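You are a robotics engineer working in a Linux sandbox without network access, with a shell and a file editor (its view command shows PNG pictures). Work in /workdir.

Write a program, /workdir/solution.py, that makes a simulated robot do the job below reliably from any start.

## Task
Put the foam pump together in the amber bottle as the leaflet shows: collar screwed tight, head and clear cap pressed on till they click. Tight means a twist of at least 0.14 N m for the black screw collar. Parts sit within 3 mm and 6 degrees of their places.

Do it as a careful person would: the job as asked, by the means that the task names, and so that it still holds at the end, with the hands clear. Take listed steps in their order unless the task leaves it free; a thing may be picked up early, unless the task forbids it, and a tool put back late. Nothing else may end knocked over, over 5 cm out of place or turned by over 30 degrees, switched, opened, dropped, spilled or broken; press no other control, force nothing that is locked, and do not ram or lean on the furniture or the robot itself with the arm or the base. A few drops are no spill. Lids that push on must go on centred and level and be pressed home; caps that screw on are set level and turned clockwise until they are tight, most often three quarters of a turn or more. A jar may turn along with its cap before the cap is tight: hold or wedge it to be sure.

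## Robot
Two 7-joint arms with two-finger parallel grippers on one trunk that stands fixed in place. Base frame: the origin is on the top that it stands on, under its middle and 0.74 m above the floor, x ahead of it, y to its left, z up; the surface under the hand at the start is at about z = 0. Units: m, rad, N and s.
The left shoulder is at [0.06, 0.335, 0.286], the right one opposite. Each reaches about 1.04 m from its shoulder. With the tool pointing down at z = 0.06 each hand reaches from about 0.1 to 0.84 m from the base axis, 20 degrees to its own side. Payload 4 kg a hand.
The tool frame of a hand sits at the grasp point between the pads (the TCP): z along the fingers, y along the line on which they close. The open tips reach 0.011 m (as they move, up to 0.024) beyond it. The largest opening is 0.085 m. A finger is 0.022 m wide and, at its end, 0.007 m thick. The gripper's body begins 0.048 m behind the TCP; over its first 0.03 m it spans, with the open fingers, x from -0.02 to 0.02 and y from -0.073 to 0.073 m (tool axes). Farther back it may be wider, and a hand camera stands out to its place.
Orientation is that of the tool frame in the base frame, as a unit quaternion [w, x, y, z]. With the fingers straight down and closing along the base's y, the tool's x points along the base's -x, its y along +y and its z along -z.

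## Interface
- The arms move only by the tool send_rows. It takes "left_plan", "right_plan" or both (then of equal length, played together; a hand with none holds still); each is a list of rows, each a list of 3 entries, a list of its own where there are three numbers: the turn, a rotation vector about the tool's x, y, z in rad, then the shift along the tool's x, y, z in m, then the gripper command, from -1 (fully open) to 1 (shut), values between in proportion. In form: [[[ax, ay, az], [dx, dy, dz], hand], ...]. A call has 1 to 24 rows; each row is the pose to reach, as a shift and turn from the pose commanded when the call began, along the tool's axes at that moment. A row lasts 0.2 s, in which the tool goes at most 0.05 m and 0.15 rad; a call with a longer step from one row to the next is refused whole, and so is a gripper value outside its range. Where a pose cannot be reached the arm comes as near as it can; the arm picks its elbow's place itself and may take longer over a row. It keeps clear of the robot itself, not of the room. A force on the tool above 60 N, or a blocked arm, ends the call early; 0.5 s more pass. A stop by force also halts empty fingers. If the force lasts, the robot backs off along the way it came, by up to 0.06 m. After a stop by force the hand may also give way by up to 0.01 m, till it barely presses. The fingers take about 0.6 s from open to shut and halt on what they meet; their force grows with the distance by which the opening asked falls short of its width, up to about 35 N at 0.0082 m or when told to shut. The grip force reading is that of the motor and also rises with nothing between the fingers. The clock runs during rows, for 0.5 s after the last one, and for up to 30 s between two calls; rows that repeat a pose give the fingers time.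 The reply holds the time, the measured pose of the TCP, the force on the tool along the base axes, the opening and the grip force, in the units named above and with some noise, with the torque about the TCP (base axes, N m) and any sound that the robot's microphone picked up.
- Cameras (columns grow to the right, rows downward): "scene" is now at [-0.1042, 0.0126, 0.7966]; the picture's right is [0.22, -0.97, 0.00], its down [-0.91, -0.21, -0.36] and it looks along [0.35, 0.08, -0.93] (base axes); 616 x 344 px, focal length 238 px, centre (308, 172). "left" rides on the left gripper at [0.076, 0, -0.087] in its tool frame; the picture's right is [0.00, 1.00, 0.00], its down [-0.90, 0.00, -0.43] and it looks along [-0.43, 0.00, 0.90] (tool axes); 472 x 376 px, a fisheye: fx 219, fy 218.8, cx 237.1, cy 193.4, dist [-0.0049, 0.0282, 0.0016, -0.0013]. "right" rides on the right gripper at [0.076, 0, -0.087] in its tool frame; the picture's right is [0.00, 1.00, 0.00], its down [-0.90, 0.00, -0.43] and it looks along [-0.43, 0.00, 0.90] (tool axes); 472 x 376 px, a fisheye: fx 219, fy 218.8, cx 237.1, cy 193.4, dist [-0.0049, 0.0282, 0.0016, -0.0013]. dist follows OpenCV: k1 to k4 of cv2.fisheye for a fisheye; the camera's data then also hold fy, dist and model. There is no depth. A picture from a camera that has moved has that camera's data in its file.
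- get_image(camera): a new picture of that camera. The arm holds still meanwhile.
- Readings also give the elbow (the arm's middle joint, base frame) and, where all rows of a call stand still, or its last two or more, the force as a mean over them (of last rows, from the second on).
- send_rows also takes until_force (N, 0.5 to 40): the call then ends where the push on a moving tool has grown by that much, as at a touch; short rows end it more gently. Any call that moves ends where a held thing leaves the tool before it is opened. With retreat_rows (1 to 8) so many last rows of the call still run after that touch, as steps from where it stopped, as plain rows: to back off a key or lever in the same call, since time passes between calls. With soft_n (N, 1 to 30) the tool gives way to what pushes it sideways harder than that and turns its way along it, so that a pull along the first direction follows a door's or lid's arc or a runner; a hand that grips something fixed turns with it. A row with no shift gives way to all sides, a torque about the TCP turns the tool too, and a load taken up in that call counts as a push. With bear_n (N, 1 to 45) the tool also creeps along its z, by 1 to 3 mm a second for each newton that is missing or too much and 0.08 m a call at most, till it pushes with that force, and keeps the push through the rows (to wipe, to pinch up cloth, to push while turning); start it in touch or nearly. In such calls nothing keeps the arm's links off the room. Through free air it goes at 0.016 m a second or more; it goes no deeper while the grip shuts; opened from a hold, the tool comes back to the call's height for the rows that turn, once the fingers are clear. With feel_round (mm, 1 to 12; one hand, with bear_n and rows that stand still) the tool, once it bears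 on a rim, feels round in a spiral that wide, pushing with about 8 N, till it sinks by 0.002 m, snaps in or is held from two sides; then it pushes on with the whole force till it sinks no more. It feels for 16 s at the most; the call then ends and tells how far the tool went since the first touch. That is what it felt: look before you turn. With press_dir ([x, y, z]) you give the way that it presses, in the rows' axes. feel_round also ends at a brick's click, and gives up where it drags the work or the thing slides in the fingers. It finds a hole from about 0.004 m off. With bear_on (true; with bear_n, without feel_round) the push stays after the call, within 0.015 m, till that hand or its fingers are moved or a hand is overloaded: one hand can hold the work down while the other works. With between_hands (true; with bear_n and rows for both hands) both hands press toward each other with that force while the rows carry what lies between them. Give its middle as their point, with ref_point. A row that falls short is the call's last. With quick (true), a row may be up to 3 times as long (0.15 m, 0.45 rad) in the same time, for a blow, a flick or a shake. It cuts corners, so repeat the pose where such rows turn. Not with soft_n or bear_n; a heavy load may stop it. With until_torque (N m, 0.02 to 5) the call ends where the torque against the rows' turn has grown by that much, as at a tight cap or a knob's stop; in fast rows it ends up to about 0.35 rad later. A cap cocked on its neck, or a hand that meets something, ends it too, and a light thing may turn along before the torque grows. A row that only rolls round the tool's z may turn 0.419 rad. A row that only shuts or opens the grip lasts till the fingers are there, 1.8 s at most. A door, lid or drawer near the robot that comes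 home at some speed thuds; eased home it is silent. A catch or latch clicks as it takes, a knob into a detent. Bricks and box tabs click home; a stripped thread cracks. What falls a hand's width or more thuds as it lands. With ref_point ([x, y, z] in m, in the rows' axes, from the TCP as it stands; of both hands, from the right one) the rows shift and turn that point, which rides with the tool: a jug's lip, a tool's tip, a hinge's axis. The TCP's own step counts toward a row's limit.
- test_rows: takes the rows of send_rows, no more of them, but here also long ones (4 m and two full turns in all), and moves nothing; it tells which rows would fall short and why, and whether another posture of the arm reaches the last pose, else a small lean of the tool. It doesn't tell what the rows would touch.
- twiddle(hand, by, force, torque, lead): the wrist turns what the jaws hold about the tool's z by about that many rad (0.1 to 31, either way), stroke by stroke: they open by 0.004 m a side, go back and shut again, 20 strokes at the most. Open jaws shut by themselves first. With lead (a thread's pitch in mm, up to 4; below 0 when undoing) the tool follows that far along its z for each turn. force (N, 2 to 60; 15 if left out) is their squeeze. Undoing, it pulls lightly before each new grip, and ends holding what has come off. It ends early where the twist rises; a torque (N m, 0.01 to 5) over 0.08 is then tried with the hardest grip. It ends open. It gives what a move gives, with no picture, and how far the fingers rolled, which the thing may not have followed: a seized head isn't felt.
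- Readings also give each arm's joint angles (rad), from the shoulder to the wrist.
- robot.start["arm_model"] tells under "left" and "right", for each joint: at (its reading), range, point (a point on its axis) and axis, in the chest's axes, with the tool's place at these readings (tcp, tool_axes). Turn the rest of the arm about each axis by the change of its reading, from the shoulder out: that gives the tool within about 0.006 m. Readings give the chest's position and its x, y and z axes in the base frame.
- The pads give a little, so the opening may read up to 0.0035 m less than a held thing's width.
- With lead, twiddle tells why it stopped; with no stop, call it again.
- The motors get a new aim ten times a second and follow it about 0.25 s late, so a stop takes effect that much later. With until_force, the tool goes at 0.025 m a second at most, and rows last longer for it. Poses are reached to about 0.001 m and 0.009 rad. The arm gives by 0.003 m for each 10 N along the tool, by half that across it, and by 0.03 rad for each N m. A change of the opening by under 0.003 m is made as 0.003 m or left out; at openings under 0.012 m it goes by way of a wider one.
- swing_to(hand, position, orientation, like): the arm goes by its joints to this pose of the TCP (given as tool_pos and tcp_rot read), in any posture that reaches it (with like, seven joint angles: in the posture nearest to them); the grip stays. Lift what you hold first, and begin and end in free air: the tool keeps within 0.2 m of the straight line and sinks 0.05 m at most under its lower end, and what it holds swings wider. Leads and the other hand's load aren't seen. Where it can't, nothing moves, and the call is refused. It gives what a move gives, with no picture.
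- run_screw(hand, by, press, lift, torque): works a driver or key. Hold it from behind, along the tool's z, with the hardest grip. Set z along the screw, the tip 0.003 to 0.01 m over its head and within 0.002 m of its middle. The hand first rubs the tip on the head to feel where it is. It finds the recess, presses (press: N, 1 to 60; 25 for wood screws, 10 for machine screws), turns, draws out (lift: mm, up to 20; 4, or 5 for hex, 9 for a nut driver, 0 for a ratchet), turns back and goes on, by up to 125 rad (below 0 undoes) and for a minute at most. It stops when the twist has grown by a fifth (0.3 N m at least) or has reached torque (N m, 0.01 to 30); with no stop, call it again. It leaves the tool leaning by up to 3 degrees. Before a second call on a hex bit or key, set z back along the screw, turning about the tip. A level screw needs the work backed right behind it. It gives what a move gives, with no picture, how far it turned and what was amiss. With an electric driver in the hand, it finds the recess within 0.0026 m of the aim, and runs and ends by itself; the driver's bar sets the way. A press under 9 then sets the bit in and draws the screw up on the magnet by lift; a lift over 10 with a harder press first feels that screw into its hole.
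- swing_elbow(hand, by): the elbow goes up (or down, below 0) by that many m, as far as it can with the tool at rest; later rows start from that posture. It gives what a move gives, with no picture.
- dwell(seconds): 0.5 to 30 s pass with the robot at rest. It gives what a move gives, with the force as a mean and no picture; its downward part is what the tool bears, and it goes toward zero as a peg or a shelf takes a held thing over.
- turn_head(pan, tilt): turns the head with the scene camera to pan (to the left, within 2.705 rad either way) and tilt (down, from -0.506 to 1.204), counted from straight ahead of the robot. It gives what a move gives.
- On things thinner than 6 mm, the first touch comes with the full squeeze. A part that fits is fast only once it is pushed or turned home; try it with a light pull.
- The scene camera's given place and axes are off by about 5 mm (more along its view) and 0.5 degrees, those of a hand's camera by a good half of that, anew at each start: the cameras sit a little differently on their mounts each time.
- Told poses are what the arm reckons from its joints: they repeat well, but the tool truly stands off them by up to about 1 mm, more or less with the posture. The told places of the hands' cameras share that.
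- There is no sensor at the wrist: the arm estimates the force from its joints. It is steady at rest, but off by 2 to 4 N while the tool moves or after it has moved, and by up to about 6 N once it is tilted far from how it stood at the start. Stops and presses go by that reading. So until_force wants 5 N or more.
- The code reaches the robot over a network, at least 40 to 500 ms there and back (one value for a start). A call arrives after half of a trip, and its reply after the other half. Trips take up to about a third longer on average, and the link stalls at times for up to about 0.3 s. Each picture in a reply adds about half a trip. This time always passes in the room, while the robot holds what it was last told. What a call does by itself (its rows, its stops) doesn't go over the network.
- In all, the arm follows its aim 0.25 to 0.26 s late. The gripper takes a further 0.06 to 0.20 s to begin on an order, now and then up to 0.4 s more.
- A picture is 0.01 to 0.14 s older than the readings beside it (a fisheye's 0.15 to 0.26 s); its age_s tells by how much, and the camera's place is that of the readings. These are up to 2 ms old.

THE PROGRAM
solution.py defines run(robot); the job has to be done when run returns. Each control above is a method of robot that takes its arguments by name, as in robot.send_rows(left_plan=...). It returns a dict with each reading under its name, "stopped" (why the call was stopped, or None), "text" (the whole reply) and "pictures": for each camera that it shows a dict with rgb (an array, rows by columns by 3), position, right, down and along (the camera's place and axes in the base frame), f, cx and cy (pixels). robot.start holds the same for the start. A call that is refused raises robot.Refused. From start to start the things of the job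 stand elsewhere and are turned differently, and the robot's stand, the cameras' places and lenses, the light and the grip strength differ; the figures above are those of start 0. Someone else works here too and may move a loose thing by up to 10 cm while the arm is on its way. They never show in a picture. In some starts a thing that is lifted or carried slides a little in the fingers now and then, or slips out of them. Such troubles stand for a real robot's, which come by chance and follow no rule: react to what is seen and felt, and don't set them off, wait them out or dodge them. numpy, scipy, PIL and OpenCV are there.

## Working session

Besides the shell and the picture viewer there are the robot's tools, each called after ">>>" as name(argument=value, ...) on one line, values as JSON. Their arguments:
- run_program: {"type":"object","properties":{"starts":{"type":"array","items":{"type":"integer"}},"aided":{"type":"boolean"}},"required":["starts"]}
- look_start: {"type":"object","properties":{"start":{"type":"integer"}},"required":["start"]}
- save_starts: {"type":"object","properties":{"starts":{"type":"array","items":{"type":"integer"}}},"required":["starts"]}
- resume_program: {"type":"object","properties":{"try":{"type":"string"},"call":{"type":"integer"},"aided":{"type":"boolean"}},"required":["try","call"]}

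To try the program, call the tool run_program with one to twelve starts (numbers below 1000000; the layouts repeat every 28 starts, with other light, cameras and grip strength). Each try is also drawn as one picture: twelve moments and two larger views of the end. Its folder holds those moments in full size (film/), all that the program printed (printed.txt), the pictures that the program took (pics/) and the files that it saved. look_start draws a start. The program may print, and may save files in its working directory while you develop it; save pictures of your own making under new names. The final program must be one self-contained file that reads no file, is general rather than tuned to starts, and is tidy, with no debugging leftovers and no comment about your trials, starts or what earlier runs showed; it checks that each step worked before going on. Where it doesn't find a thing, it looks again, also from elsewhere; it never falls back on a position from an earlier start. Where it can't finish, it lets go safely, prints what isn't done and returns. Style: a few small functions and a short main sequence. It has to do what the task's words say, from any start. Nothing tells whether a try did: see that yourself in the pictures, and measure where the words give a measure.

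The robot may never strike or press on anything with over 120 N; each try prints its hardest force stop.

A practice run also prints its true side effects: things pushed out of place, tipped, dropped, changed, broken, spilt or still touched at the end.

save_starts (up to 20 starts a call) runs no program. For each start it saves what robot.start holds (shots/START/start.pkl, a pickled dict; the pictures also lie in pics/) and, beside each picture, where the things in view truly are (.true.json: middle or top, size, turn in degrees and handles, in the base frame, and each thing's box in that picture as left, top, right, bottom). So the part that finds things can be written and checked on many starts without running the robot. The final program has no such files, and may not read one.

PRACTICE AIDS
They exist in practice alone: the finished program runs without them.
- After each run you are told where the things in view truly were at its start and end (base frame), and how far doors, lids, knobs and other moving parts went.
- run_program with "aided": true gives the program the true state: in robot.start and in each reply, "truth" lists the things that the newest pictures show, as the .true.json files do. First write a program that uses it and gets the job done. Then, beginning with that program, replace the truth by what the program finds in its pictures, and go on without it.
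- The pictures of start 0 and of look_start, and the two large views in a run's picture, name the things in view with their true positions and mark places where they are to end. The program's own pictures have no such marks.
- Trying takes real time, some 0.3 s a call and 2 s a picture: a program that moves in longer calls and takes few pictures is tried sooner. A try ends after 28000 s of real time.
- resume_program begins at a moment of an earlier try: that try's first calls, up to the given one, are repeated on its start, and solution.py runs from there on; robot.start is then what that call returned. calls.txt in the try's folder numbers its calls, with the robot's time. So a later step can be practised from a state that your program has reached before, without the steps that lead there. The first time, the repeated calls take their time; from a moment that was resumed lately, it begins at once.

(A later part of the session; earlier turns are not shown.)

```bash
cd /workdir; cat src/f_bench.py; cat dev/hook.py
```

```text
# ---------------------------------------------------------------- the two arms in the room

def best_of(options, count):
    """The cheapest of the first few options that exist; an option begins with its cost."""
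    return min(itertools.islice(filter(None, options), count), key=lambda option: option[0], default=None)


class Bench:
    """The arms, what is known of the room and the things, and moves that keep clear of them."""

    def __init__(self, robot):
        self.clues = {}       # where parts were when they got lost
        self.robot, self.arms = robot, [Arm(robot, side, self.clues) for side in ("left", "right")]
        self.room, self.table = list(TABLE), None
        self.places, self.parking = {}, {}
        self.fitted = {}      # the parts in the bottle, with the heights of their feet
        self.spout = 0 * X    # the way that the head's spout points, once it is on

    def other(self, arm):
        return self.arms[arm is self.arms[0]]

    def holder(self):
        return next((arm for arm in self.arms if arm.part), None)

    def whereabouts(self, thing):
        """The point of the table over which a thing was last known to be."""
        point = middle_of(thing, self.places[thing]) if thing in self.places else self.clues.get(thing, self.station(thing)[:3, 3])
        return point * [1, 1, 0]

    def station(self, part):
        return self.places[BOARD] @ pose(MM * np.array(STATIONS[part]))

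    def on_bottle(self, part):
        return part in self.fitted or not self.holder() and norm(self.whereabouts(part) - self.whereabouts(BOTTLE)) < 0.035

    def cocked(self, part):
        return part in self.places and self.on_bottle(part)

    def clicked(self):
        return any(arm.clicked for arm in self.arms)

    def stack(self):
        """The bottle and the parts put in so far, in the bottle's frame."""
        return BOTTLE.solids + SHOULDER + [solid for part, height in self.fitted.items() for solid in moved(pose(height * Z), part.solids)]

    def things(self, *without):
        shapes = {BOTTLE: self.stack(), LEAFLET: EASEL}
        return [solid for thing, place in self.places.items() if thing not in without for solid in moved(place, shapes.get(thing, thing.solids))]

    def solids(self, *without):
        return self.room + self.things(*without)

    def reach(self, arm, tools, solids, other=None):
        """Cost and posture for the first of some tool poses, such that the rest follow from it by short moves."""
        first = q = arm.chain.postures(tools[0])
        if not len(first):
            return None
        other = self.other(arm).balls_at(self.parking[self.other(arm)], OPEN) if other is None else other
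        bulk, room, slack = np.array([ball for ball in hand_balls(0.05) if ball[3] > 0.02]), np.ones(len(q)), np.ones(len(q))
        for tool in tools:
            q, there = arm.chain.follow(q, tool)
            room = np.minimum(room, np.where(there, arm.clearance(q, solids, other, bulk), -1))
            slack = np.minimum(slack, arm.chain.slack(q))
            good = (room > 0.003) & (slack > 0.04)
            first, q, room, slack = first[good], q[good], room[good], slack[good]
            if not len(q):
                return None
        travel = norm((first - arm.q) * JOINT_WEIGHTS, axis=1)
        detour = np.maximum(0, -arm.clearance((first + arm.q) / 2, solids, other, bulk))
        cost = (0.3 if arm.part else 0.12) * travel + 5 * detour + 25 * np.maximum(0, 0.04 - room)
        cost += 3 * np.maximum(0, 0.3 - slack) + 2 * np.maximum(0, 0.4 - np.abs(q[:, 5]))
        cost += 10 * np.maximum(0, 0.11 - apart(link_balls(*arm.chain.forward(q)[:2]), other))
        cost += sum(np.maximum(0, 2 - norm((first - posture) * JOINT_WEIGHTS, axis=1)) for posture in arm.shunned)
        return cost.min(), first[cost.argmin()]

    def clearance(self, arm):
        solids, other, hand = self.solids(), self.other(arm).balls(), arm.hand()
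        return lambda q: arm.clearance(q, solids, other, hand)

    def low_clearance(self, arm, goal):
        """Clearance on a way that keeps a load low and well over the table, as far as the way's ends do."""
        zone, clearance = [(self.table[0], self.table[1] - [0.15, 0.15, 0.2])], self.clearance(arm)

        def outside(q):
            return np.maximum(0, distance(arm.chain.forward(q)[0][:, :3, 3], zone))
        leeway = outside(np.array([arm.q, goal])).max() + 0.025
        return lambda q: np.minimum(clearance(q), leeway - outside(q))

    def way(self, arm, q, margins=(0.025, 0.018, 0.012, 0.008), rounds=60):
        tests = [(self.low_clearance(arm, q), 0.02)] * bool(arm.part) + [(self.clearance(arm), margin) for margin in margins]
        return next(filter(None, (route(arm.chain, arm.q, q, *test, rounds) for test in tests)), [])

    def go(self, arm, q):
        """Swing an arm to a posture by a free way, found anew where the arm leaves the planned one."""
        target = arm.chain.forward(q[None])[0][0]
        for attempt in range(4):
            if attempt:
                side = arm.chain.within(arm.q + 0.25 * random.standard_normal((40, 7)))
                all(map(arm.swing, self.way(arm, side[self.clearance(arm)(side).argmax()], rounds=10)))
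            all(map(arm.swing, self.way(arm, q)))
            if np.abs(arm.tool - target).max() < 0.02:
                return
        arm.shunned.append(q)
        raise Trouble(f"no free way for the {arm.side} arm")

    def furnish(self, table):
        """Take the room from the table's outline: an edge far from the arms' bases stands at a wall with a shelf."""
        self.table, (frame, half) = block(table, [0.8, 1.22, 1]), (table, TOP.solids[0][1])
        for axis, sign in itertools.product((0, 1), (1, -1)):
            out = sign * frame[:3, axis]
            edge, facing = frame[:3, 3] @ out + half[axis], turn(Z, np.arctan2(out[1], out[0]))
            self.room.append(block(facing @ pose([edge + 0.95, 0, 0]), [1, 6, 6]))
            if min(edge - base[:3, 3] @ out for base, _ in ARM_BASES) > 0.15:
                fixtures = block(facing @ pose([edge + 0.5, 0, 0]), [1, 6, 6]), block(facing @ pose([edge + 0.3, 0, 1.645]), [1, 6, 2])
                self.room += [solid for solid in fixtures if min(gap(arm.balls(), [solid]) for arm in self.arms) > -0.025]
        for arm in self.arms:
            for joint in (1, 2) if distance(arm.chain.points[3], self.room) < 0.08 else ():      # it can't straighten up to change sides
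                (arm.chain.high if arm.q[joint] < 0 else arm.chain.low)[joint] = 0

    def choose_parking(self, arm):
        """A roomy, compact posture above the things and away from the work, and easy to get to from the way the arm stands."""
        work, clearance = (self.places[BOARD][:3, 3] + self.places[BOTTLE][:3, 3]) / 2, self.clearance(arm)

        def merit(changes):
            q = arm.chain.within(arm.q + changes)
            tool, joints, _ = arm.chain.forward(q)
            points = np.concatenate([link_balls(tool, joints)[:, 4:, :3], tool[:, None, :3, 3]], 1)
            span, heights = norm(points[..., :2] - arm.chain.points[0][:2], axis=2).max(1), points[..., 2]
            excess = np.maximum(0, [span - 0.42, 0.38 - heights.min(1), heights.max(1) - 0.8, heights[:, -1] - 0.6]).sum(0)
            away = np.minimum(distance(points, [rod(work, work + 0.6 * Z, 0)]), 0.6)
            return away.mean(1) + away.min(1) + 10 * np.minimum(clearance(q), 0.05) - 5 * excess - 0.05 * norm(changes, axis=1)
        options = (arm.chain.within(arm.q + climb(merit, np.array([0.9, 0.5, 0.8, 0.5, 0.5, 0.5, 0.5]), 10, 450)) for _ in range(10))
        self.parking[arm] = next((q for q in options if self.way(arm, q, [0.02], 10)), arm.q)

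    def parked(self, arm):
        return np.abs(arm.q - self.parking[arm]).max() < 0.2

    def park(self, arm):
        if not self.parked(arm):
            self.go(arm, self.parking[arm])

    def send(self, arm, q):
        """Bring one arm to a posture with the other out of its way; if it hems the other in, it makes room first."""
        try:
            self.park(self.other(arm))
        except Trouble:
            self.park(arm)
            self.park(self.other(arm))
        self.go(arm, q)

    def plan_look(self, point, span, leans, arms, dislike, other=None):
        """Cost, arm and posture for a clear sight of a point; dislike puts a cost on the direction that it is seen from."""
        solids, screens = self.solids(), [solid for solid in self.things() if norm((solid[0][:3, 3] - point)[:2]) > 0.02]

        def option(arm):
            frame = turn(Z, random.uniform(0, 7)) @ turn(Y, random.uniform(*leans)) @ turn(Z, random.uniform(0, 7))
            eye = point + span * frame[:3, 2]
            tool = pose(eye) @ frame @ TOOL_DOWN @ turn(Y, 0.15) @ pose(-CAMERA_PLACE)
            hand, sight = carry(tool, arm.hand()), [rod(eye, point + 0.05 * frame[:3, 2], 0.01)]
            in_sight = first_hit(eye, -frame[None, :3, 2], screens + MAST + ARM_BASES)[0] > span - 0.04
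            clear = in_sight and gap(hand, solids + MAST + ARM_BASES) > 0.025
            found = clear and (other is None or min(apart(hand, other) - 0.03, gap(other, sight)) > 0) and self.reach(arm, [tool], solids, other)
            if found and gap(link_balls(*arm.chain.forward(found[1][None])[:2])[0], sight) > 0:
                return found[0] + dislike(frame[:3, 2]) + 0.5 * (not self.parked(self.other(arm))), arm, found[1]
        return best_of((option(arm) for _ in range(200) for arm in arms), 16)

    def plan_pick(self, arm, part, place, grasp):
        tool = place @ grasp.tool
        return self.reach(arm, [approach(tool), tool, lifted(tool, self.lift(part, place))], self.solids(part))

    def lift(self, part, place):
        """How far a part has to rise to come free of what it stands on or in."""
        balls, heights = carry(place, balls_of(part.solids)), np.arange(0.04, 0.14, 0.01)
        free = gap(carry(pose(np.outer(heights, Z)), balls), self.solids(part)) > 0.005
        return heights[np.argmax(free)]

    def plan_put(self, arm, part, grasp, count=24):
        """Cost, posture and the part's pose at its seat."""
        solids, hand = self.solids(part, BOTTLE), hand_balls(grasp.band.width + 0.008)
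        rise = self.hover_height(part)

        def option(yaw):
            seat = lifted(self.places[BOTTLE], part.seat) @ turn(Z, yaw)
            tools = lifted(seat @ grasp.tool, np.array([rise, 0.0, 0.05]))
            found = gap(carry(tools, hand), solids + MAST + ARM_BASES).min() > 0.008 and self.reach(arm, tools, solids)
            return found and (*found, seat)
        return best_of(map(option, around(24)[np.arange(24) * 7 % 24]), count)

    def hover_height(self, part):
        """How far above its seat a part is well clear of the bottle and what sticks out of it."""
        return top_of(self.stack()) + 0.025 - part.seat

    def plan_direct(self, part, place, count=8):
        """Cost, arm, grasp and posture for taking a part from this place so that it can go straight into the bottle."""
        puts = {}

        def option(grasp, arm):
            pick, key = self.plan_pick(arm, part, place, grasp), (arm, *np.round(grasp.tool[2, :3], 2))
            if pick and key not in puts:
                puts[key] = self.plan_put(arm, part, grasp, 3)
            return pick and puts[key] and (grasp.cost + pick[0] + puts[key][0], arm, grasp, pick[1])
        choices = grasps(part, place, self.solids(part), self.stack())
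        return best_of((option(grasp, arm) for grasp in choices for arm in self.arms), count)

    def free_spots(self, arm, part):
        """Some free places on the table, best first: roomy, near the bottle and in easy reach, above all of this arm."""
        grid = np.stack(np.meshgrid(np.arange(0.1, 0.6, 0.025), np.arange(-0.6, 0.5, 0.025), [0.012]), -1).reshape(-1, 3)
        things = self.solids(part)[1:] + MAST + ARM_BASES
        room = np.minimum(distance(grid[:, None] + np.outer([0, 0.08], Z), things).min(1), -distance(grid, [self.table]))
        spans = np.array([norm((grid - own.chain.points[0])[:, :2], axis=1) for own in (arm, self.other(arm))])
        behind = distance(np.linspace(grid, self.over_bottle(0), 12), moved(self.places[LEAFLET], EASEL)).min(0) < 0.04
        cost = 20 * np.maximum(0, 0.11 - room) + norm(grid - self.places[BOTTLE][:3, 3], axis=1)
        cost += [10, 1] @ np.maximum(0, np.abs(spans - 0.46) - 0.17) + random.uniform(0, 0.1, len(grid)) + 10 * behind
        for _ in range(8):
            spot = grid[np.argmin(cost + 100 * (room < 0.05))]
            room[norm(grid - spot, axis=1) < 0.06] = 0
            yield spot * [1, 1, 0]

    def set_downs(self, arm, part, grasp, stance):
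        """Cost, posture and the part's pose for setting it on its foot, its side or its top, at one free place after the other."""
        solids = self.solids(part)
        hand = np.vstack([hand_points(grasp.band.width), hand_points(grasp.band.width + WIDE)])

        def option(spot, yaw):
            place = pose(spot) @ turn(Z, yaw) @ rest
            tools = lifted(place @ grasp.tool, np.array([0.05, 0.001]))
            clear = gap(carry(tools, hand), solids + MAST + ARM_BASES).min() > 0.5 * MM
            found = clear and self.reach(arm, tools, solids)
            return found and (*found, place)
        rest = {"foot": np.eye(4), "side": lying(part) @ turn(Z, -np.arctan2(grasp.tool[1, 2], grasp.tool[0, 2])), "top": upended(part)}[stance]
        spots = self.free_spots(arm, part) if (rest @ grasp.tool)[2, 2] < -0.2 else []
        return filter(None, (best_of((option(spot, yaw) for yaw in around(12)), 6) for spot in spots))

    def plan_set_down(self, arm, stances):
        """The first way to set the held part down from which it can go straight into the bottle, or else the first of all."""
        plans, spare = itertools.tee(plan for stance in stances for plan in self.set_downs(arm, arm.part, arm.grasp, stance))
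        return next(itertools.chain((plan for plan in plans if self.plan_direct(arm.part, plan[2], 1)), spare), None)

    def plan_shift(self, part, stance):
        """Cost, arm, grasp and posture for taking a part so that it can be set down in a better way."""
        puts = {}

        def option(grasp, arm):
            pick, key = self.plan_pick(arm, part, self.places[part], grasp), (arm, *np.round(grasp.tool[2], 3))
            if pick and key not in puts:
                puts[key] = next(self.set_downs(arm, part, grasp, stance), None)
            return pick and puts[key] and (grasp.cost + pick[0] + puts[key][0], arm, grasp, pick[1])
        choices = grasps(part, self.places[part], self.solids(part))
        return best_of((option(grasp, arm) for grasp in choices for arm in self.arms), 4)

    def plan_above(self, arm, point, other=None, count=12):
        """Cost, arm, posture and tool pose for working straight down on a point; beside the other arm's hold, with room for strokes."""
        solids = self.solids(BOTTLE)

        def option(yaw):
            tool = pose(point) @ turn(Z, yaw) @ TOOL_DOWN
            strokes = [] if other is None else tool @ turn(Z, STROKE * np.array([-0.5, 0, 0.6]))
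            found = self.reach(arm, [lifted(tool, 0.04), lifted(tool, -0.01), *strokes], solids, other)
            return found and (found[0], arm, found[1], tool)
        return best_of(map(option, around(12)[np.arange(12) * 5 % 12]), count)

    def plan_swivel(self, angle):
        """Cost, arm, posture and tool poses for gripping the head from above, beside its spout, and turning it by this angle."""
        grip = pose(self.over_bottle(self.fitted[HEAD] + 0.017 + tip_reach(0.024))) @ turn(Z, angle_between(X, self.spout))

        def option(arm, side):
            tools = grip @ turn(Z, side + np.linspace(0, angle, 4)) @ TOOL_DOWN
            found = self.reach(arm, [lifted(tools[0], 0.04), *tools, lifted(tools[-1], 0.05)], self.solids(BOTTLE))
            return found and (found[0], arm, found[1], tools)
        return best_of(itertools.starmap(option, itertools.product(self.arms, around(2))), 4)

    def over_bottle(self, height):
        return self.places[BOTTLE][:3, 3] + height * Z

    def roomy_shifts(self):
        """Free shifts of the bottle along the table, best first: a hand that turns over it needs room from the arms' bases."""
        shifts = np.vstack([np.zeros(3)] + [span * heading(around(16)) for span in (0.03, 0.06, 0.09)])
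        spots = self.over_bottle(0.01) + shifts
        room = np.minimum(distance(np.linspace(spots[0], spots, 6), self.things(BOTTLE) + MAST).min(0), -distance(spots, [self.table]))
        order = np.argsort(5 * np.maximum(0, 0.16 - distance(spots, ARM_BASES)) + norm(shifts, axis=1))
        return shifts[order[room[order] > min(0.04, room[0] - MM)]]

    def plan_hold(self, height, shift):
        """Cost, arm, posture, tool pose and slide for holding the bottle from the side and swinging it aside about the wrist,
        so that the other arm can work above it."""
        solids = self.solids(BOTTLE)

        def option(arm, yaw, stance):
            tool = self.places[BOTTLE] @ turn(Z, yaw) @ stance
            change = np.r_[shift, np.cross(unit(tool[:3, 2] * [1, 1, 0]), shift) / 0.28]
            slides = nudge(np.outer([0, 0.5, 1], change), self.over_bottle(0))
            way = np.array([approach(tool), *slides @ tool, approach(slides[-1] @ tool)])
            found = gap(carry(way, hand_balls(OPEN)), solids + MAST + ARM_BASES).min() > 0.004 and self.reach(arm, way[:-1], solids)
            return found and (found[0] - stance[2, 2] + 100 * abs(stance[0, 3]), arm, found[1], tool, slides[-1])

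        def shared(cost, arm, q, tool, slide):
            balls = arm.balls_at(arm.chain.follow(q[None], slide @ tool)[0][0], 0.055)
            above = self.plan_above(self.other(arm), self.over_bottle(height) + shift, balls, 4)
            return above and (cost + above[0], arm, q, tool, slide)
        options = filter(None, itertools.starmap(option, itertools.product(self.arms, around(72), BOTTLE_HOLDS)))
        return best_of(itertools.starmap(shared, sorted(options, key=lambda option: option[0])), 6)

# ---- dev hook: logs beliefs against the truth and keeps replayable records
import pickle, time, traceback, os, zlib
np.set_printoptions(precision=3, suppress=True, linewidth=200)
LOG, RECORDS, TRUTH, STATE = [], [], {}, dict(call=0, t=0., depth=0, bench=None)
SHORT = {t.name: k for k, t in dict(seal=SEAL, barrel=BARREL, spring=SPRING, piston=PISTON, collar=COLLAR, gauze=GAUZE, head=HEAD, cap=CAP, bottle=BOTTLE, board=BOARD, leaflet=LEAFLET).items()}
def log(*a):
    LOG.append('%4d %5.0f ' % (STATE['call'], STATE['t']) + ' ' * STATE['depth'] + ' '.join(map(str, a)))
    with open('log.txt', 'a') as f: f.write(LOG[-1] + '\n')
def mm(v): return '[' + ' '.join('%.1f' % (1000 * x) for x in np.ravel(v)) + ']'
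class Spy:
    def __init__(s, robot): s.r, s.start, s.Refused = robot, robot.start, robot.Refused; s.note(robot.start)
    def note(s, rep):
        STATE['t'] = rep.get('t', STATE['t'])
        for t in rep.get('truth') or []:
            if t['name'] in NAMES and t['centre'][2] < 0.7:
                old = TRUTH.get(t['name']); TRUTH[t['name']] = t
                b = STATE['bench']; held = b and any(a.part is NAMES[t['name']] or norm(a.tool[:3, 3] - t['centre']) < .08 and a.grasp and a.holding() for a in b.arms)
                if old and not held and norm(np.subtract(old['centre'], t['centre'])) > 0.0025: log('  TRUTH moved', SHORT[t['name']], old['centre'], '->', t['centre'], 'tilt', t['tilt'])
    def __getattr__(s, name):
        def call(**k):
            try: rep = getattr(s.r, name)(**k)
            except s.r.Refused as e: STATE['call'] += 1; log('  refused', name, str(e)[:100]); raise
            STATE['call'] += 1; s.note(rep)
            if rep.get('stopped') and 'until_force' not in k or rep.get('stopped') and 'changed by' not in rep['stopped']: log('  STOP', name, rep['stopped'][:200])
            for a in STATE['bench'].arms if STATE['bench'] and 'left_tool_pos' in rep else []:
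                t = a.part and next((t for t in rep.get('truth') or [] if t['name'] == a.part.name), None)
                if t:
                    rot = Rotation.from_quat(np.roll(rep[a.side + '_tcp_rot'], -1)).as_matrix()
                    now = np.r_[(np.array(t['centre']) - rep[a.side + '_tool_pos']) @ rot]
                    if STATE.get('hold') and STATE['hold'][0] is a.grasp and norm(now - STATE['hold'][1]) > .0022:
                        log('  SLID', SHORT[a.part.name], mm(now - STATE['hold'][1]), 'up in tool', rot[2], 'tilt', t['tilt'], 'w', rep[a.side + '_grip_width'], 'in', name); STATE['hold'] = None
                    if not STATE.get('hold') or STATE['hold'][0] is not a.grasp: STATE['hold'] = (a.grasp, now)
            if rep.get('heard'): log('  heard', rep['heard'])
            if name == 'twiddle': log('  twiddle', {a: b for a, b in rep.items() if not a.startswith(('left', 'right', 'chest', 'head', 'text', 'pictures', 'truth'))}, rep[k['hand'] + '_tool_pos'], '|', [l for l in rep['text'].split('\n') if not l.startswith(('left', 'right', 'chest', 'head', 't:'))])
            return rep
        return call
def off(thing, place):
    t = TRUTH.get(thing.name)
    if not t or place is None: return '?'
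    if thing in (BOARD, LEAFLET): return mm((place[:3, 3] - t['centre'])[:2])
    mid = (place @ [0.0035 * (thing is HEAD), 0, thing.height / 2, 1])[:3]
    return mm(mid - t['centre']) + ' tilt %.0f/%d' % (np.degrees(np.arccos(np.clip(place[2, 2], -1, 1))), t['tilt'])
_view_init = View.__init__
def view_init(s, picture, balls, arm=None): _view_init(s, picture, balls, arm); s.raw = (picture, balls, arm and arm.side)
View.__init__ = view_init
PICS = {}
def packed(a):
    if isinstance(a, View): return ('view', packed(a.raw[0]), *a.raw[1:], a.frame.copy())
    if isinstance(a, dict) and 'rgb' in a:
        PICS.setdefault(id(a), (a, len(PICS))); return ('pic', PICS[id(a)][1])
    if isinstance(a, Thing): return ('thing', a.name)
    if isinstance(a, Arm): return ('arm', a.side)
    if isinstance(a, Bench): return ('bench', snapshot(a))
    if isinstance(a, Grasp): return ('grasp', dict(vars(a), band=dict(vars(a.band))))
    if isinstance(a, list): return ('list', [packed(x) for x in a])
    return ('raw', a)
def snapshot(b):
    out = {k: v for k, v in vars(b).items() if k not in ('robot', 'arms', 'places', 'fitted', 'parking', 'clues')}
    out.update(room=list(b.room), places={k.name: v for k, v in b.places.items()}, fitted={k.name: v for k, v in b.fitted.items()}, parking={a.side: q for a, q in b.parking.items()},
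        arms=[dict({k: v for k, v in vars(a).items() if k not in ('robot', 'chain', 'reply', 'clues')}, part=a.part and a.part.name, grasp=a.grasp and dict(vars(a.grasp), band=vars(a.grasp.band)), low=a.chain.low.copy(), high=a.chain.high.copy()) for a in b.arms])
    return out
FINDS = []
_convincing = convincing
def convincing(thing, find):
    if not FINDS or FINDS[-1] is not find: FINDS.append(find)
    return _convincing(thing, find)
def traced(name, after=None, keep=False, before=None):
    fn = globals()[name]
    def wrapper(*a, **k):
        if isinstance(a[0], Bench): STATE['bench'] = a[0]
        names = ' '.join(SHORT[x.name] if isinstance(x, Thing) else x.side if isinstance(x, Arm) else '' for x in a).strip()
        if keep: RECORDS.append(dict(fn=name, call=STATE['call'], args=[packed(x) for x in (a if isinstance(a[0], Bench) else (STATE['bench'], *a))], kw=k, truth=dict(TRUTH)))
        if not after: log(name, names, before(*a) if before else '')
        STATE['depth'] += 1; t0 = time.process_time(); n = len(FINDS); res = 'RAISED'
        try: res = fn(*a, **k); return res
        except Exception as e:
            if not getattr(e, 'logged', 0): log('TROUBLE', e if isinstance(e, Trouble) else traceback.format_exc()); e.logged = 1
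            raise
        finally:
            STATE['depth'] -= 1
            if after: log(name, names, '->', bool(res) if name == 'spot' else '', ' '.join('q%.2f/%d' % (f.quality, f.length) for f in FINDS[n:]), after(*a), 'cpu %.1f' % (time.process_time() - t0))
    globals()[name] = wrapper
def grasp_text(b, part, arm, g, q):
    T = b.places[part] @ g.tool
    return 'w%.1f ' % (1000 * g.band.width) + 'g%.1f tilt%4.0f vert%3.0f h%3.0f op%2.0f' % (g.cost, np.degrees(np.arctan2(-g.tool[2, 0], -g.tool[2, 2])), np.degrees(np.arccos(min(1, -T[2, 2]))), 1000 * (g.tool @ [0, 0, tip_reach(g.band.width) - .01, 1])[2], 1000 * (g.opening - g.band.width) / 2)
for _n in ('survey', 'locate', 'set_down', 'put', 'inspect', 'screw_tight', 'slide_bottle', 'twist_collar', 'press_home', 'recover', 'withdraw'): traced(_n)
traced('add', keep=True)
traced('watchers', lambda b, a: 'parked' if b.parked(b.other(a)) else '')
traced('pick', before=grasp_text)
traced('scan_room', lambda b: ' '.join(off(t, b.places.get(t)) for t in (BOTTLE, BOARD)))
traced('refit', lambda b, t, *a: off(t, b.places[t]) + ' yaw %.1f' % np.degrees(np.arctan2(*b.places[t][1::-1, 0])), True)
traced('spot', lambda b, t, *a: off(t, FINDS[-1].place), True)
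traced('confirm', lambda b, t, *a: off(t, b.places.get(t)), True)
traced('straighten', lambda b, v: off(BOARD, b.places[BOARD]) + ' ' + ' '.join('%s %d %s' % (a.side, sum(x.arm is a for x in v), np.degrees(Rotation.from_matrix(a.camera_error[:3, :3]).as_rotvec()).round(2)) for a in b.arms), True)
traced('check_hold', lambda b, arm, *a: off(arm.part, arm.tool @ inv(arm.grasp.tool)), True)
def fitted_text(b, t, *a):
    f = FOUND[-1]; return 'q%.2f/%d ' % (f.quality, f.length) + off(t, f.place) + ' true %s' % (TRUTH.get(t.name) or {}).get('centre')
FOUND = []
_spot_fitted = spot_fitted
def spot_fitted(*a): FOUND.append(_spot_fitted(*a)); return FOUND[-1]
traced('spot_fitted', fitted_text, True)
_move = Arm.move
def move(s, target, step=0.02, touch=None, **k):
    ok = _move(s, target, step, touch, **k)
    if touch or not ok or s.opening == 0 and s.force[2] > 3: log('  move', s.side, 'touch', touch, ok, 'at', mm(s.tool[:3, 3]), 'short', mm(s.tool[:3, 3] - target[:3, 3]), 'F', s.force, 'w', mm(s.width))
    return ok
Arm.move = move
_stroke, _felt, FELT = stroke, twist_felt, []
def twist_felt(*a): FELT.append(_felt(*a)); return FELT[-1]
def stroke(arm, holder, target):
    FELT.clear(); ok = _stroke(arm, holder, target); c = TRUTH.get(COLLAR.name) or {}
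    log('  stroke', ok, 'miss', mm(change_between(target, arm.tool)[:3]), '%.2f' % change_between(target, arm.tool)[5], 'F', arm.force, 'felt', (np.array(FELT[1:]) - FELT[0]).round(2), c.get('centre'), c.get('tilt'), c.get('yaw'), 'q', arm.q.round(2))
    return ok
_grip = Arm.grip
def grip(s, opening): _grip(s, opening); log('  grip', s.side, mm(opening), '->', mm(s.width), 'gf', s.reply[s.side + '_grasp_force'], 'F', s.force)
Arm.grip = grip
def logged_swing(self, q, halvings=3):
    q0 = self.q
    try: ok = _swing(self, q, halvings)
    except Trouble:
        log('STOPPED swing', self.side, q0, q, self.chain.forward(np.array([q0, q]))[0][:, :3, 3]); raise
    if halvings == 3 and not ok: log('  swing astray', self.side, q0, q, 'got', self.q)
    return ok
Arm.swing = logged_swing
_run = run
def run(robot):
    try: _run(Spy(robot))
    except Exception: log(traceback.format_exc()); print(traceback.format_exc()[-700:])
    log('END cpu %.0f' % time.process_time())
    print('calls', STATE['call'], 't', STATE['t'], 'cpu %.0f' % time.process_time())
    pics = [dict(p, rgb=cv2.imencode('.png', np.asarray(p['rgb']))[1]) for p, _ in PICS.values()]
    pickle.dump(dict(records=RECORDS, pics=pics, start={k: v for k, v in robot.start.items() if k != 'pictures'}), open('records.pkl', 'wb'))
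```

```bash
cd /workdir; cat src/b_arm.py; cat src/c_parts.py
```

```text
# ---------------------------------------------------------------- the robot

OPEN = 0.085
TOUCH = 6.0
CAMERA_PLACE = np.array([0.076, 0, -0.087])
JOINT_WEIGHTS = np.array([1, 1.3, 1, 1, 0.7, 0.8, 0.3])
LEVERS = np.array([1, 1, 1, 0.2, 0.2, 0.2])      # weigh a turn against a shift
TABLE = [block(pose([0, 0, -0.5]), [4, 4, 1])]
MAST = [rod([0, 0, 0], [0, 0, 0.09], 0.052), block(pose([-0.018, 0, 0.095]), [0.182, 0.056, 0.022]),
        rod([-0.02, 0, 0.1], [-0.16, 0, 0.75], 0.028), rod([-0.125, 0, 0.74], [-0.125, 0, 0.9], 0.075),
        block(pose([-0.6, 0, 0.5]), [1, 0.02, 1])]      # no arm reaches round behind it
ARM_BASES = [rod([0.06, y, 0], [0.06, y, 0.24], 0.06) for y in (-0.335, 0.335)]      # with the room the robot leaves round them


def tip_reach(width):
    """How far the finger tips stand beyond the tool point at this opening."""
    return np.sqrt(0.057 ** 2 - (width / 2 - 0.005) ** 2) - 0.0325


def hand_balls(width):
    tip, face, share = tip_reach(width), width / 2, width / OPEN
    root, knuckle = np.array([face + 0.021, tip - 0.052]), np.array([0.051 + 0.012 * share, -0.068 - 0.02 * share])
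    side = [(x, face + 0.007, tip - z, 0.007) for x in (-0.005, 0.005) for z in (0.012, 0.022, 0.032)]
    side += [(x, face + 0.0035, tip - 0.004, 0.004) for x in (-0.008, 0.008)]
    side += [(x, face + 0.012, tip - 0.045, 0.012) for x in (-0.006, 0.006)]
    side += [(x, *(root + s * (knuckle - root)), 0.013) for x in (-0.007, 0.007) for s in (0, 0.5, 1)]
    side += [(x, face / 2 + 0.013, -0.042 - 0.012 * share, 0.011) for x in (-0.008, 0.008)]
    side += [(0, 0.02, -0.069, 0.021), (0, 0.012, -0.098, 0.032), (0.058, 0.026, -0.158, 0.027)]
    body = [(0, 0, -z, 0.041) for z in (0.12, 0.16, 0.2)] + [(0.082, 0, -0.103, 0.022), (-0.042, 0, -0.107, 0.025)]
    return np.vstack([side, np.multiply(side, [1, -1, 1, 1]), body])


def fingers(width):
    """The finger ends as blocks."""
    return [block(pose([0, side * (width + thick) / 2, tip_reach(width) - back - 0.0185]), [0.022, thick, 0.037])
            for side in (-1, 1) for thick, back in ((0.007, 0), (0.014, 0.006))]


def hand_points(width):
    """The hand's balls together with the sharp borders of its pads."""
    tip, face = tip_reach(width), width / 2
    pad = [(x, face + y, tip, 0) for x in np.linspace(-0.011, 0.011, 5) for y in (0, 0.007)]
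    pad += [(x, face, tip - z, 0) for x in (-0.011, 0.011) for z in np.linspace(0.004, 0.028, 7)]
    return np.vstack([hand_balls(width), pad, np.multiply(pad, [1, -1, 1, 1])])


class Chain:
    """Kinematics of one arm, for many postures at once."""

    def __init__(self, start, side):
        model = start["arm_model"][side]
        frame, self.points, self.axes = pose(start["chest position"]), [], []
        for point, axis, angle in zip(np.array(model["point"]), unit(np.array(model["axis"])), model["at"]):
            self.points.append(carry(frame, point[None])[0])
            self.axes.append(frame[:3, :3] @ axis)
            frame = frame @ pose(point) @ turn(axis, -angle) @ pose(-point)
        self.tool = frame @ pose(model["tcp"], Rotation.from_matrix(np.transpose(model["tool_axes"])).as_matrix())
        self.low, self.high = np.transpose(model["range"])

    def forward(self, q):
        """Tool poses, joint places and joint axes."""
        axes, origin, joints, pivots = np.eye(3)[None], np.zeros((len(q), 3)), [], []
        for point, axis, angle in zip(self.points, self.axes, q.T):
            joints.append(axes @ point + origin)
            axes = axes @ spin(axis, angle)
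            pivots.append(axes @ axis)
            origin = joints[-1] - axes @ point
        return pose(origin, axes) @ self.tool, np.stack(joints, 1), np.stack(pivots, 1)

    def follow(self, q, target):
        """Bring each posture to the tool pose; also tell which of them get there."""
        for _ in range(5):
            tool, joints, pivots = self.forward(q)
            twist = Rotation.from_matrix(target[:3, :3] @ np.swapaxes(tool[:, :3, :3], 1, 2)).as_rotvec()
            miss = np.hstack([target[:3, 3] - tool[:, :3, 3], 0.3 * twist])
            if np.abs(miss).max() < 1e-4:
                break
            rates = np.concatenate([np.cross(pivots, tool[:, None, :3, 3] - joints), 0.3 * pivots], 2)
            step = rates @ np.linalg.solve(np.swapaxes(rates, 1, 2) @ rates + 1e-5 * np.eye(6), miss[..., None])
            q = q + np.clip(step[..., 0], -0.4, 0.4)
        return q, norm(miss, axis=1) < 5e-4

    def slack(self, q):
        return np.minimum(q - self.low, self.high - q).min(-1)

    def within(self, q):
        return np.clip(q, self.low + 0.2, self.high - 0.2)

    def postures(self, target):
        """Postures that put the tool at the pose, with the elbow swung out in steps."""
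        shoulder = self.points[1]
        upper, fore, hand = np.diff([shoulder[2], self.points[3][2], self.points[5][2], self.tool[2, 3]])
        wrist = target[:3, 3] - hand * target[:3, 2] - shoulder
        cosine = (wrist @ wrist - upper ** 2 - fore ** 2) / (2 * upper * fore)
        if not -0.86 < cosine < 0.99:
            return np.zeros((0, 7))
        bend, line = np.arccos(cosine), unit(wrist)
        lean = np.arctan2(fore * np.sin(bend), upper + fore * cosine)
        hinge = spin(line, np.linspace(-1.35, 1.35, 19)) @ unit(np.cross(Z, line))
        along = np.cos(lean) * line + np.sin(lean) * np.cross(line, hinge)
        first = np.stack([np.cross(hinge, along), hinge, along], 2)
        last = np.swapaxes(first @ spin(Y, bend), 1, 2) @ target[:3, :3] @ self.tool[:3, :3].T
        ends = [(e, e * [1, -1, 1] + [np.pi, 0, np.pi]) for e in map(euler_angles, (first, last))]
        q = np.vstack([np.column_stack([a, np.full(len(a), bend), b]) for a, b in itertools.product(*ends)])
        q, there = self.follow(q * np.sign(np.sum(self.axes, 1)), target)
        q = (q + np.pi) % (2 * np.pi) - np.pi
        return q[there & (self.slack(q) > 0.12)]


def euler_angles(axes):
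    """Turns about z, y and z that give these axes."""
    return np.column_stack([np.arctan2(axes[:, 1, 2], axes[:, 0, 2]), np.arccos(np.clip(axes[:, 2, 2], -1, 1)),
                            np.arctan2(axes[:, 2, 1], -axes[:, 2, 0])])


def link_balls(tool, joints):
    """Balls along the upper arm (the first ten, from the shoulder on), the forearm and the wrist."""
    links = [(joints[:, 1], joints[:, 3], np.linspace(0, 1, 10)), (joints[:, 3], joints[:, 5], np.linspace(0.14, 1, 7)),
             (joints[:, 5], tool[:, :3, 3], (0.12, 0.24))]
    centres = np.stack([a + s * (b - a) for a, b, steps in links for s in steps], 1)
    radii = MM * np.array([60, 52, 49, 48, 48, 48, 48, 50, 54, 60, 51, 47, 44, 43, 44, 48, 51, 47, 43])
    return np.dstack([centres, np.broadcast_to(radii, centres.shape[:2])])


def route(chain, start, goal, clearance, margin, rounds=60):
    """Postures to pass between two postures, from two random trees that grow until they meet."""
    ends = np.array([start, goal])
    room = clearance(ends) - 0.002

    def free_share(a, b, count):
        q = np.linspace(a, b, count + 1)[1:].reshape(-1, 7)
        need = np.minimum(margin, (room + 0.03 * norm(q[:, None, :6] - ends[:, :6], axis=2)).min(1))
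        return np.cumprod((clearance(q) >= need).reshape(count, -1), 0).mean(0)

    def joined(a, b):
        return all(free_share(a, b, 1 + int(np.abs(b - a).max() / step))[0] == 1 for step in (0.3, 0.04))

    trees, tried = [[[start]], [[goal]]], np.zeros((1, 1))
    for _ in range(rounds):
        tips = [np.array([path[-1] for path in tree]) for tree in trees]
        tried = np.pad(tried, [(0, len(own) - size) for own, size in zip(tips, tried.shape)])
        spans = cdist(*(own * JOINT_WEIGHTS for own in tips)) + tried
        for i, j in zip(*np.unravel_index(np.argsort(spans, None)[:6], spans.shape)):
            tried[i] += 0.1
            tried[:, j] += 0.1
            if joined(tips[0][i], tips[1][j]):
                path, short = trees[0][i] + trees[1][j][::-1], [0]
                while short[-1] < len(path) - 1:
                    short.append(next(k for k in range(len(path) - 1, 0, -1) if k == short[-1] + 1 or joined(path[short[-1]], path[k])))
                return [path[k] for k in short[1:]]
        for tree, own, others in zip(trees, tips, tips[::-1]):
            aims = np.vstack([random.choice(own, 12), random.choice(others, 12)]) + 0.8 * random.standard_normal((24, 7))
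            nearest = cdist(aims * JOINT_WEIGHTS, own * JOINT_WEIGHTS).argmin(1)
            steps = 0.7 * unit(chain.within(aims) - own[nearest])
            shares = free_share(own[nearest], chain.within(own[nearest] + steps), 10)
            tree += [tree[i] + [own[i] + share * (chain.within(own[i] + step) - own[i])]
                     for i, step, share in zip(nearest, steps, shares) if share > 0.25]
    return None


class Arm:
    """One arm: its readings, the pose it was last told and its basic moves."""

    def __init__(self, robot, side, clues):
        self.robot, self.side, self.chain, self.clues = robot, side, Chain(robot.start, side), clues
        self.part, self.grasp, self.opening, self.clicked = None, None, OPEN, False
        self.shunned = []      # postures to which no way was found
        self.read(robot.start)

    def read(self, reply, aim=None):
        self.q = np.array(reply[self.side + "_joint angles"])
        axes = Rotation.from_quat(np.roll(reply[self.side + "_tcp_rot"], -1)).as_matrix()
        self.tool = pose(reply[self.side + "_tool_pos"], axes)
        self.width, self.force = reply[self.side + "_grip_width"], np.array(reply[self.side + "_contact_force"])
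        self.aim = self.tool if aim is None else aim
        self.reply, self.clicked = reply, self.clicked or "snap" in str(reply.get("heard"))
        if self.part and not self.holding():
            self.clues[self.part], self.part = self.tool[:3, 3], None
            raise Trouble("it slipped out of the fingers")

    def holding(self):
        return self.reply[self.side + "_grasp_force"] > 1.5 and self.width > self.opening

    def balls(self, loaded=True):
        tool, joints, _ = self.chain.forward(self.q[None])
        return np.vstack([link_balls(tool, joints)[0], carry(self.tool, self.hand(loaded))])

    def balls_at(self, q, width):
        tool, joints, _ = self.chain.forward(q[None])
        return np.vstack([link_balls(tool, joints)[0], carry(tool[0], hand_balls(width))])

    def hand(self, loaded=True):
        load = moved(inv(self.grasp.tool), self.part.solids) if self.part and loaded else []
        return np.vstack([hand_balls(self.width), balls_of(load)])

    def clearance(self, q, solids, other, hand):
        """Least distance in each posture to the things and to the robot itself; a sagging elbow counts as lack of room."""
        tool, joints, _ = self.chain.forward(q)
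        links, hands = link_balls(tool, joints), carry(tool, hand)
        outer = np.concatenate([links[:, 10:], hands], 1)
        line = unit(joints[:, 5] - joints[:, 1])
        upright = (unit(np.cross(line, joints[:, 3] - joints[:, 1])) * unit(np.cross(line, Z))).sum(1)
        return np.min([gap(links[:, 2:], MAST) - 0.012, gap(outer, ARM_BASES), apart(outer[:, 5:], links[:, :4]) - 0.032,
                       apart(np.concatenate([links, hands], 1), other) - 0.017, gap(hands, solids + MAST),
                       gap(links[:, 2:4], solids) + 0.022, gap(links[:, 4:], solids), 0.3 * (upright - 0.15), 0.7 - tool[:, 2, 3]], 0)

    def swing(self, q, halvings=3):
        """Go by the joints, in halves where the tool would stray far from the straight line; tell whether that worked."""
        tools = self.chain.forward(np.linspace(self.q, q, 15))[0]
        line = tools[:, :3, 3]
        if norm(line - np.linspace(line[0], line[-1], 15), axis=1).max() < 0.1 and line[:, 2].min() > line[[0, -1], 2].min() - 0.03:
            quaternion = np.roll(Rotation.from_matrix(tools[-1, :3, :3]).as_quat(), 1)
            with suppress(self.robot.Refused):
                reply = self.robot.swing_to(hand=self.side, position=line[-1].tolist(), orientation=quaternion.tolist(), like=q.tolist())
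                self.read(reply, None if reply["stopped"] else tools[-1])
                require(not reply["stopped"], f"the {self.side} arm was stopped: {reply['stopped']}")
                return np.abs(self.q - q).max() < 0.15
        return halvings > 0 and self.swing((self.q + q) / 2, halvings - 1) and self.swing(q, halvings - 1)

    def move(self, target, step=0.02, touch=None, twist=None):
        """Go straight to a pose, or only until the push or the twist has grown by so much; tell whether it got there."""
        start, change = self.aim, change_between(self.aim, target)
        way = change * LEVERS
        count = int(np.clip(norm(way) / step + 1, 1, 24))
        grip = float(np.clip(1 - 2 * self.opening / OPEN, -1, 1))
        rows = [[row[3:].tolist(), row[:3].tolist(), grip] for row in np.linspace(0, change, count + 1)[1:]]
        stops = {name: limit for name, limit in (("until_force", touch), ("until_torque", twist)) if limit}
        reply = self.robot.send_rows(**{self.side + "_plan": rows}, **stops)
        self.read(reply, target)
        if reply["stopped"]:
            self.aim = start @ nudge(np.clip(change_between(start, self.tool) * LEVERS @ way / (way @ way + 1e-12), 0, 1) * change)
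        miss = change_between(self.aim, self.tool)
        if norm(miss[:3]) > 0.0035 + norm(self.force) / 1500 or norm(miss[3:]) > 0.08:
            self.aim = self.tool
        require("blocked" not in str(reply["stopped"]), f"the {self.side} arm was blocked")
        return self.aim is target

    def ease(self, target):
        """Go slowly to a pose unless something is in the way; a single stop may be only the force reading's drift."""
        return self.move(target, 0.004, TOUCH) or self.move(target, 0.004, TOUCH)

    def grip(self, opening):
        self.opening = float(np.clip(opening, 0, OPEN))
        self.move(self.aim)


# ---------------------------------------------------------------- the things of the job

@dataclass(eq=False)
class Band:
    """A stretch of an axis in a part that may be gripped, the width there and by how much less the fingers are closed."""
    low: float
    high: float
    width: float
    squeeze: float
    frame: np.ndarray         # has that axis as its z
    azimuths: list            # round it, if not all will do


@dataclass(eq=False)
class Thing:
    """Shape and handling data; a thing's frame is at its foot, with z up as it sits in the bottle."""
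    name: str
    colour: str
    solids: list
    holes: list = ()          # mouths of its bores, which show as edges
    bands: list = ()
    seat: float = 0.0         # height of its foot when it rests in its place
    proud: float = 0.0        # how far above its seat it stands before it is screwed or pressed home
    catch: float = 0.0        # how far above that it rests until it gets a firm push
    drop: float = 0.0         # how far above its seat it may be let go
    sinks: float = 0.0        # from how far above its seat it goes down better when let go than in the fingers
    stuck: float = 0.008      # from how far above its seat lifting it would take along what it is stuck on
    rest: float = 90.0        # tilt of its axis in degrees when it lies on its side

    def __post_init__(self):
        sizes = [np.where(np.isinf(half), half[0], half) for _, half in self.solids]
        self.height, self.size = top_of(self.solids), np.max(sizes)
        self.middle = np.average([frame[:3, 3] for frame, _ in self.solids], 0, np.prod(sizes, 1))
        self.skin = np.vstack([carry(frame, skin_of(half)) for frame, half in self.solids])


def skin_of(half):
    """Points all over a rod's side, or a block's corners."""
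    if np.isfinite(half[1]):
        return np.array(list(itertools.product((-1, 1), repeat=3))) * half
    return np.vstack([heading(around(16)) * half[0] + z * Z for z in np.linspace(-half[2], half[2], 2 + int(half[2] / 0.005))])


def top_of(solids):
    return max(frame[2, 3] + half[2] for frame, half in solids if frame[2, 2] > 0.5)


def band(low, high, width, squeeze=3, frame=np.eye(4), azimuths=()):
    return Band(MM * low, MM * high, MM * width, MM * squeeze, frame, np.radians(azimuths))


def end_to_end(length, width):
    """The band for taking a lying part by both its ends where there is no room beside it."""
    return band(-width / 2, width / 2, length, 4, pose(MM * length / 2 * Z) @ turn(X, np.pi / 2), [0, 180])


def mouths(*rows, at=(0, 0)):
    return lathed(*[(height - 0.01, height + 0.01, width) for height, width in rows], at=at)


SPOUT = block(pose([0.0095, 0, 0.0243]), [0.018, 0.01, 0.008])
OVER_SPOUT = band(19, 29, 30.5, 9, pose(0.0033 * X), [side + turned for side in (90, -90) for turned in range(-30, 31, 10)])
WALL = band(7, 10, 10, 1.7, azimuths=range(0, 360, 30))      # the finger inside the ring wedges in a harder or a skewed grip
BOTTLE = Thing("amber bottle", "amber", lathed((0, 85, 55.5), (96.5, 113, 40)))
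SEAL = Thing("neck seal", "red", lathed((0, 6, 34), (6, 9, 40)), mouths((9, 28.5)), [WALL], 0.107, drop=0.002)
BARREL = Thing("pump barrel", "white", lathed((0, 54, 5.5), (54, 80.5, 16), (80.5, 118, 28), (106, 109.3, 39)), mouths((118, 23)),
               [band(106, 109.5, 39, 5), band(109.5, 118, 28.5), band(88, 106, 28), band(56, 78, 16)], 0.010, drop=0.012, sinks=0.025, rest=81)
SPRING = Thing("pump spring", "glitter", lathed((0, 52, 10)), [], [band(20, 52, 10), end_to_end(52, 10)], 0.066, drop=0.022)
PISTON = Thing("teal piston", "teal", lathed((0, 13, 22), (13, 52, 12.8)), mouths((52, 10.5)),
               [band(14, 52, 13.5), band(2, 13, 22), end_to_end(52, 12.8)], 0.108, stuck=0.016, rest=96)
COLLAR = Thing("black screw collar", "black", lathed((0, 27.5, 47.3), (27.5, 32, 43), (32, 37, 22)), mouths((37, 14.3)),
               [band(4, 27, 46.7, 7)], 0.101, proud=0.0065, stuck=0.0195)
GAUZE = Thing("yellow gauze insert", "yellow", lathed((0, 20, 9)), mouths((0, 6.2), (20, 6.2)),
              [band(0, 20, 9), end_to_end(20, 9)], 0.150, drop=0.003)
HEAD = Thing("white pump head", "white", lathed((0, 14, 20.7), (14, 30, 24)) + [SPOUT], mouths((0, 15)),
             [band(14, 30, 24), band(0, 14, 20.5), OVER_SPOUT, end_to_end(30, 16)], 0.146, proud=0.005, catch=0.004)
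CAP = Thing("clear dust cap", "clear", lathed((0, 53, 47)), [], [band(20, 53, 46.3, 4.5), end_to_end(53, 20)], 0.1295, proud=0.001)
SHOULDER = lathed((85, 96.5, 50))
BOTTLE_HOLDS = [pose(height * Z) @ turn(Y, tilt) @ TOOL_DOWN @ turn(Z, roll) @ pose(-back * Z)      # between the table and a hand at the collar
                for height, tilt, roll in ((0.044, 1.33, 0), (0.035, 1.25, 0), (0.037, 1.0, np.pi)) for back in (0.004, 0.008)]
PARTS = [SEAL, BARREL, SPRING, PISTON, COLLAR, GAUZE, HEAD, CAP]

STATIONS = {SEAL: (-105, -40, 21), SPRING: (-35, -40, 9), GAUZE: (35, -40, 21), HEAD: (105, -40, 9),
            PISTON: (-105, 40, 9), COLLAR: (-35, 40, 9), CAP: (35, 40, 9), BARREL: (105, 40, 13)}
PEGS = {SEAL: [(9, 21, 32), (21, 26.5, 25)], SPRING: [(9, 27, 22)], GAUZE: [(9, 27, 19.5)], HEAD: [(9, 18, 11.5)],
        PISTON: [(9, 17, 8)], COLLAR: [(9, 17, 25)], CAP: [(9, 16, 35.5)], BARREL: [(9, 93, 32)]}
BOARD = Thing("pump drying board", "wood", [block(pose([0, 0, 0.0045]), [0.28, 0.15, 0.009])]
              + [solid for part, peg in PEGS.items() for solid in lathed(*peg, at=STATIONS[part][:2])])
LEAFLET = Thing("leaflet", "paper", [block(pose([0, -0.095, 0]) @ turn(X, -0.51) @ pose([0, 0.001, 0.152]), [0.421, 0.002, 0.304])])
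PROP = [block(pose([0, 0.03, 0.06]), [0.42, 0.13, 0.12]), block(pose([0, 0.04, 0.1]), [0.42, 0.075, 0.2])]
EASEL = LEAFLET.solids + [(frame, half + 0.015) for frame, half in      # with room to spare, except at the foot, where parts roll to
                          PROP + [(frame @ pose(0.025 * Z), half - 0.025 * Z) for frame, half in LEAFLET.solids]]
TOP = Thing("table", "table", [block(pose([0, 0, -0.02]), [0.8, 1.22, 0.04])])
PADS = Thing("open finger pads", "mixed", [block(pose([0, side * y, -0.008]), [0.0217, thick, 0.037])
                                           for side in (-1, 1) for y, thick in ((0.04325, 0.0015), (0.0465, 0.005))])

# Ranges of red over green, blue over green and brightness, as logarithms and counted from the table's.
COLOURS = {"table": [(-0.02, 0.02), (-0.03, 0.03), (-0.6, 0.4)], "wood": [(0.13, 0.21), (-0.35, -0.17), (-0.6, 0.35)],
           "paper": [(0.06, 0.13), (-0.1, -0.03), (0.05, 0.7)], "white": [(0.055, 0.1), (-0.08, -0.02), (-0.3, 0.7)],
           "amber": [(0.27, 0.6), (-0.6, -0.05), (-1.2, -0.2)], "red": [(0.5, 1.2), (-0.5, -0.1), (-0.8, 0.4)],
           "teal": [(-1.0, -0.15), (-0.2, 0.1), (-1.3, 0.2)], "black": [(-0.05, 0.2), (-0.2, 0.1), (-3, -0.7)],
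           "yellow": [(0.12, 0.45), (-1.5, -0.42), (-1.0, 0.6)], "clear": [(-0.07, -0.025), (0.045, 0.12), (-0.6, 0.5)]}


def lowest(part, axes):
    """Height of a part's lowest point over its frame's origin when it is turned like that."""
    ups = [(axes @ frame[:3, 2:], half) for frame, half in part.solids]
    return np.min([up[..., 2, 1] - np.abs(up[..., 2, 0]) * half[2] - np.sqrt(np.abs(1 - up[..., 2, 0] ** 2)) * half[0] for up, half in ups], 0)


def upended(part):
    return pose(part.height * Z) @ turn(X, np.pi)


def lying(part):
    """A part's pose when it rests on its side at the origin with its top toward x."""
    frame = turn(Y, np.radians(part.rest))
    return pose(-frame[:3, 2] * part.height / 2 * [1, 1, 0] - lowest(part, (frame @ turn(Z, np.pi / 2))[:3, :3]) * Z) @ frame
```

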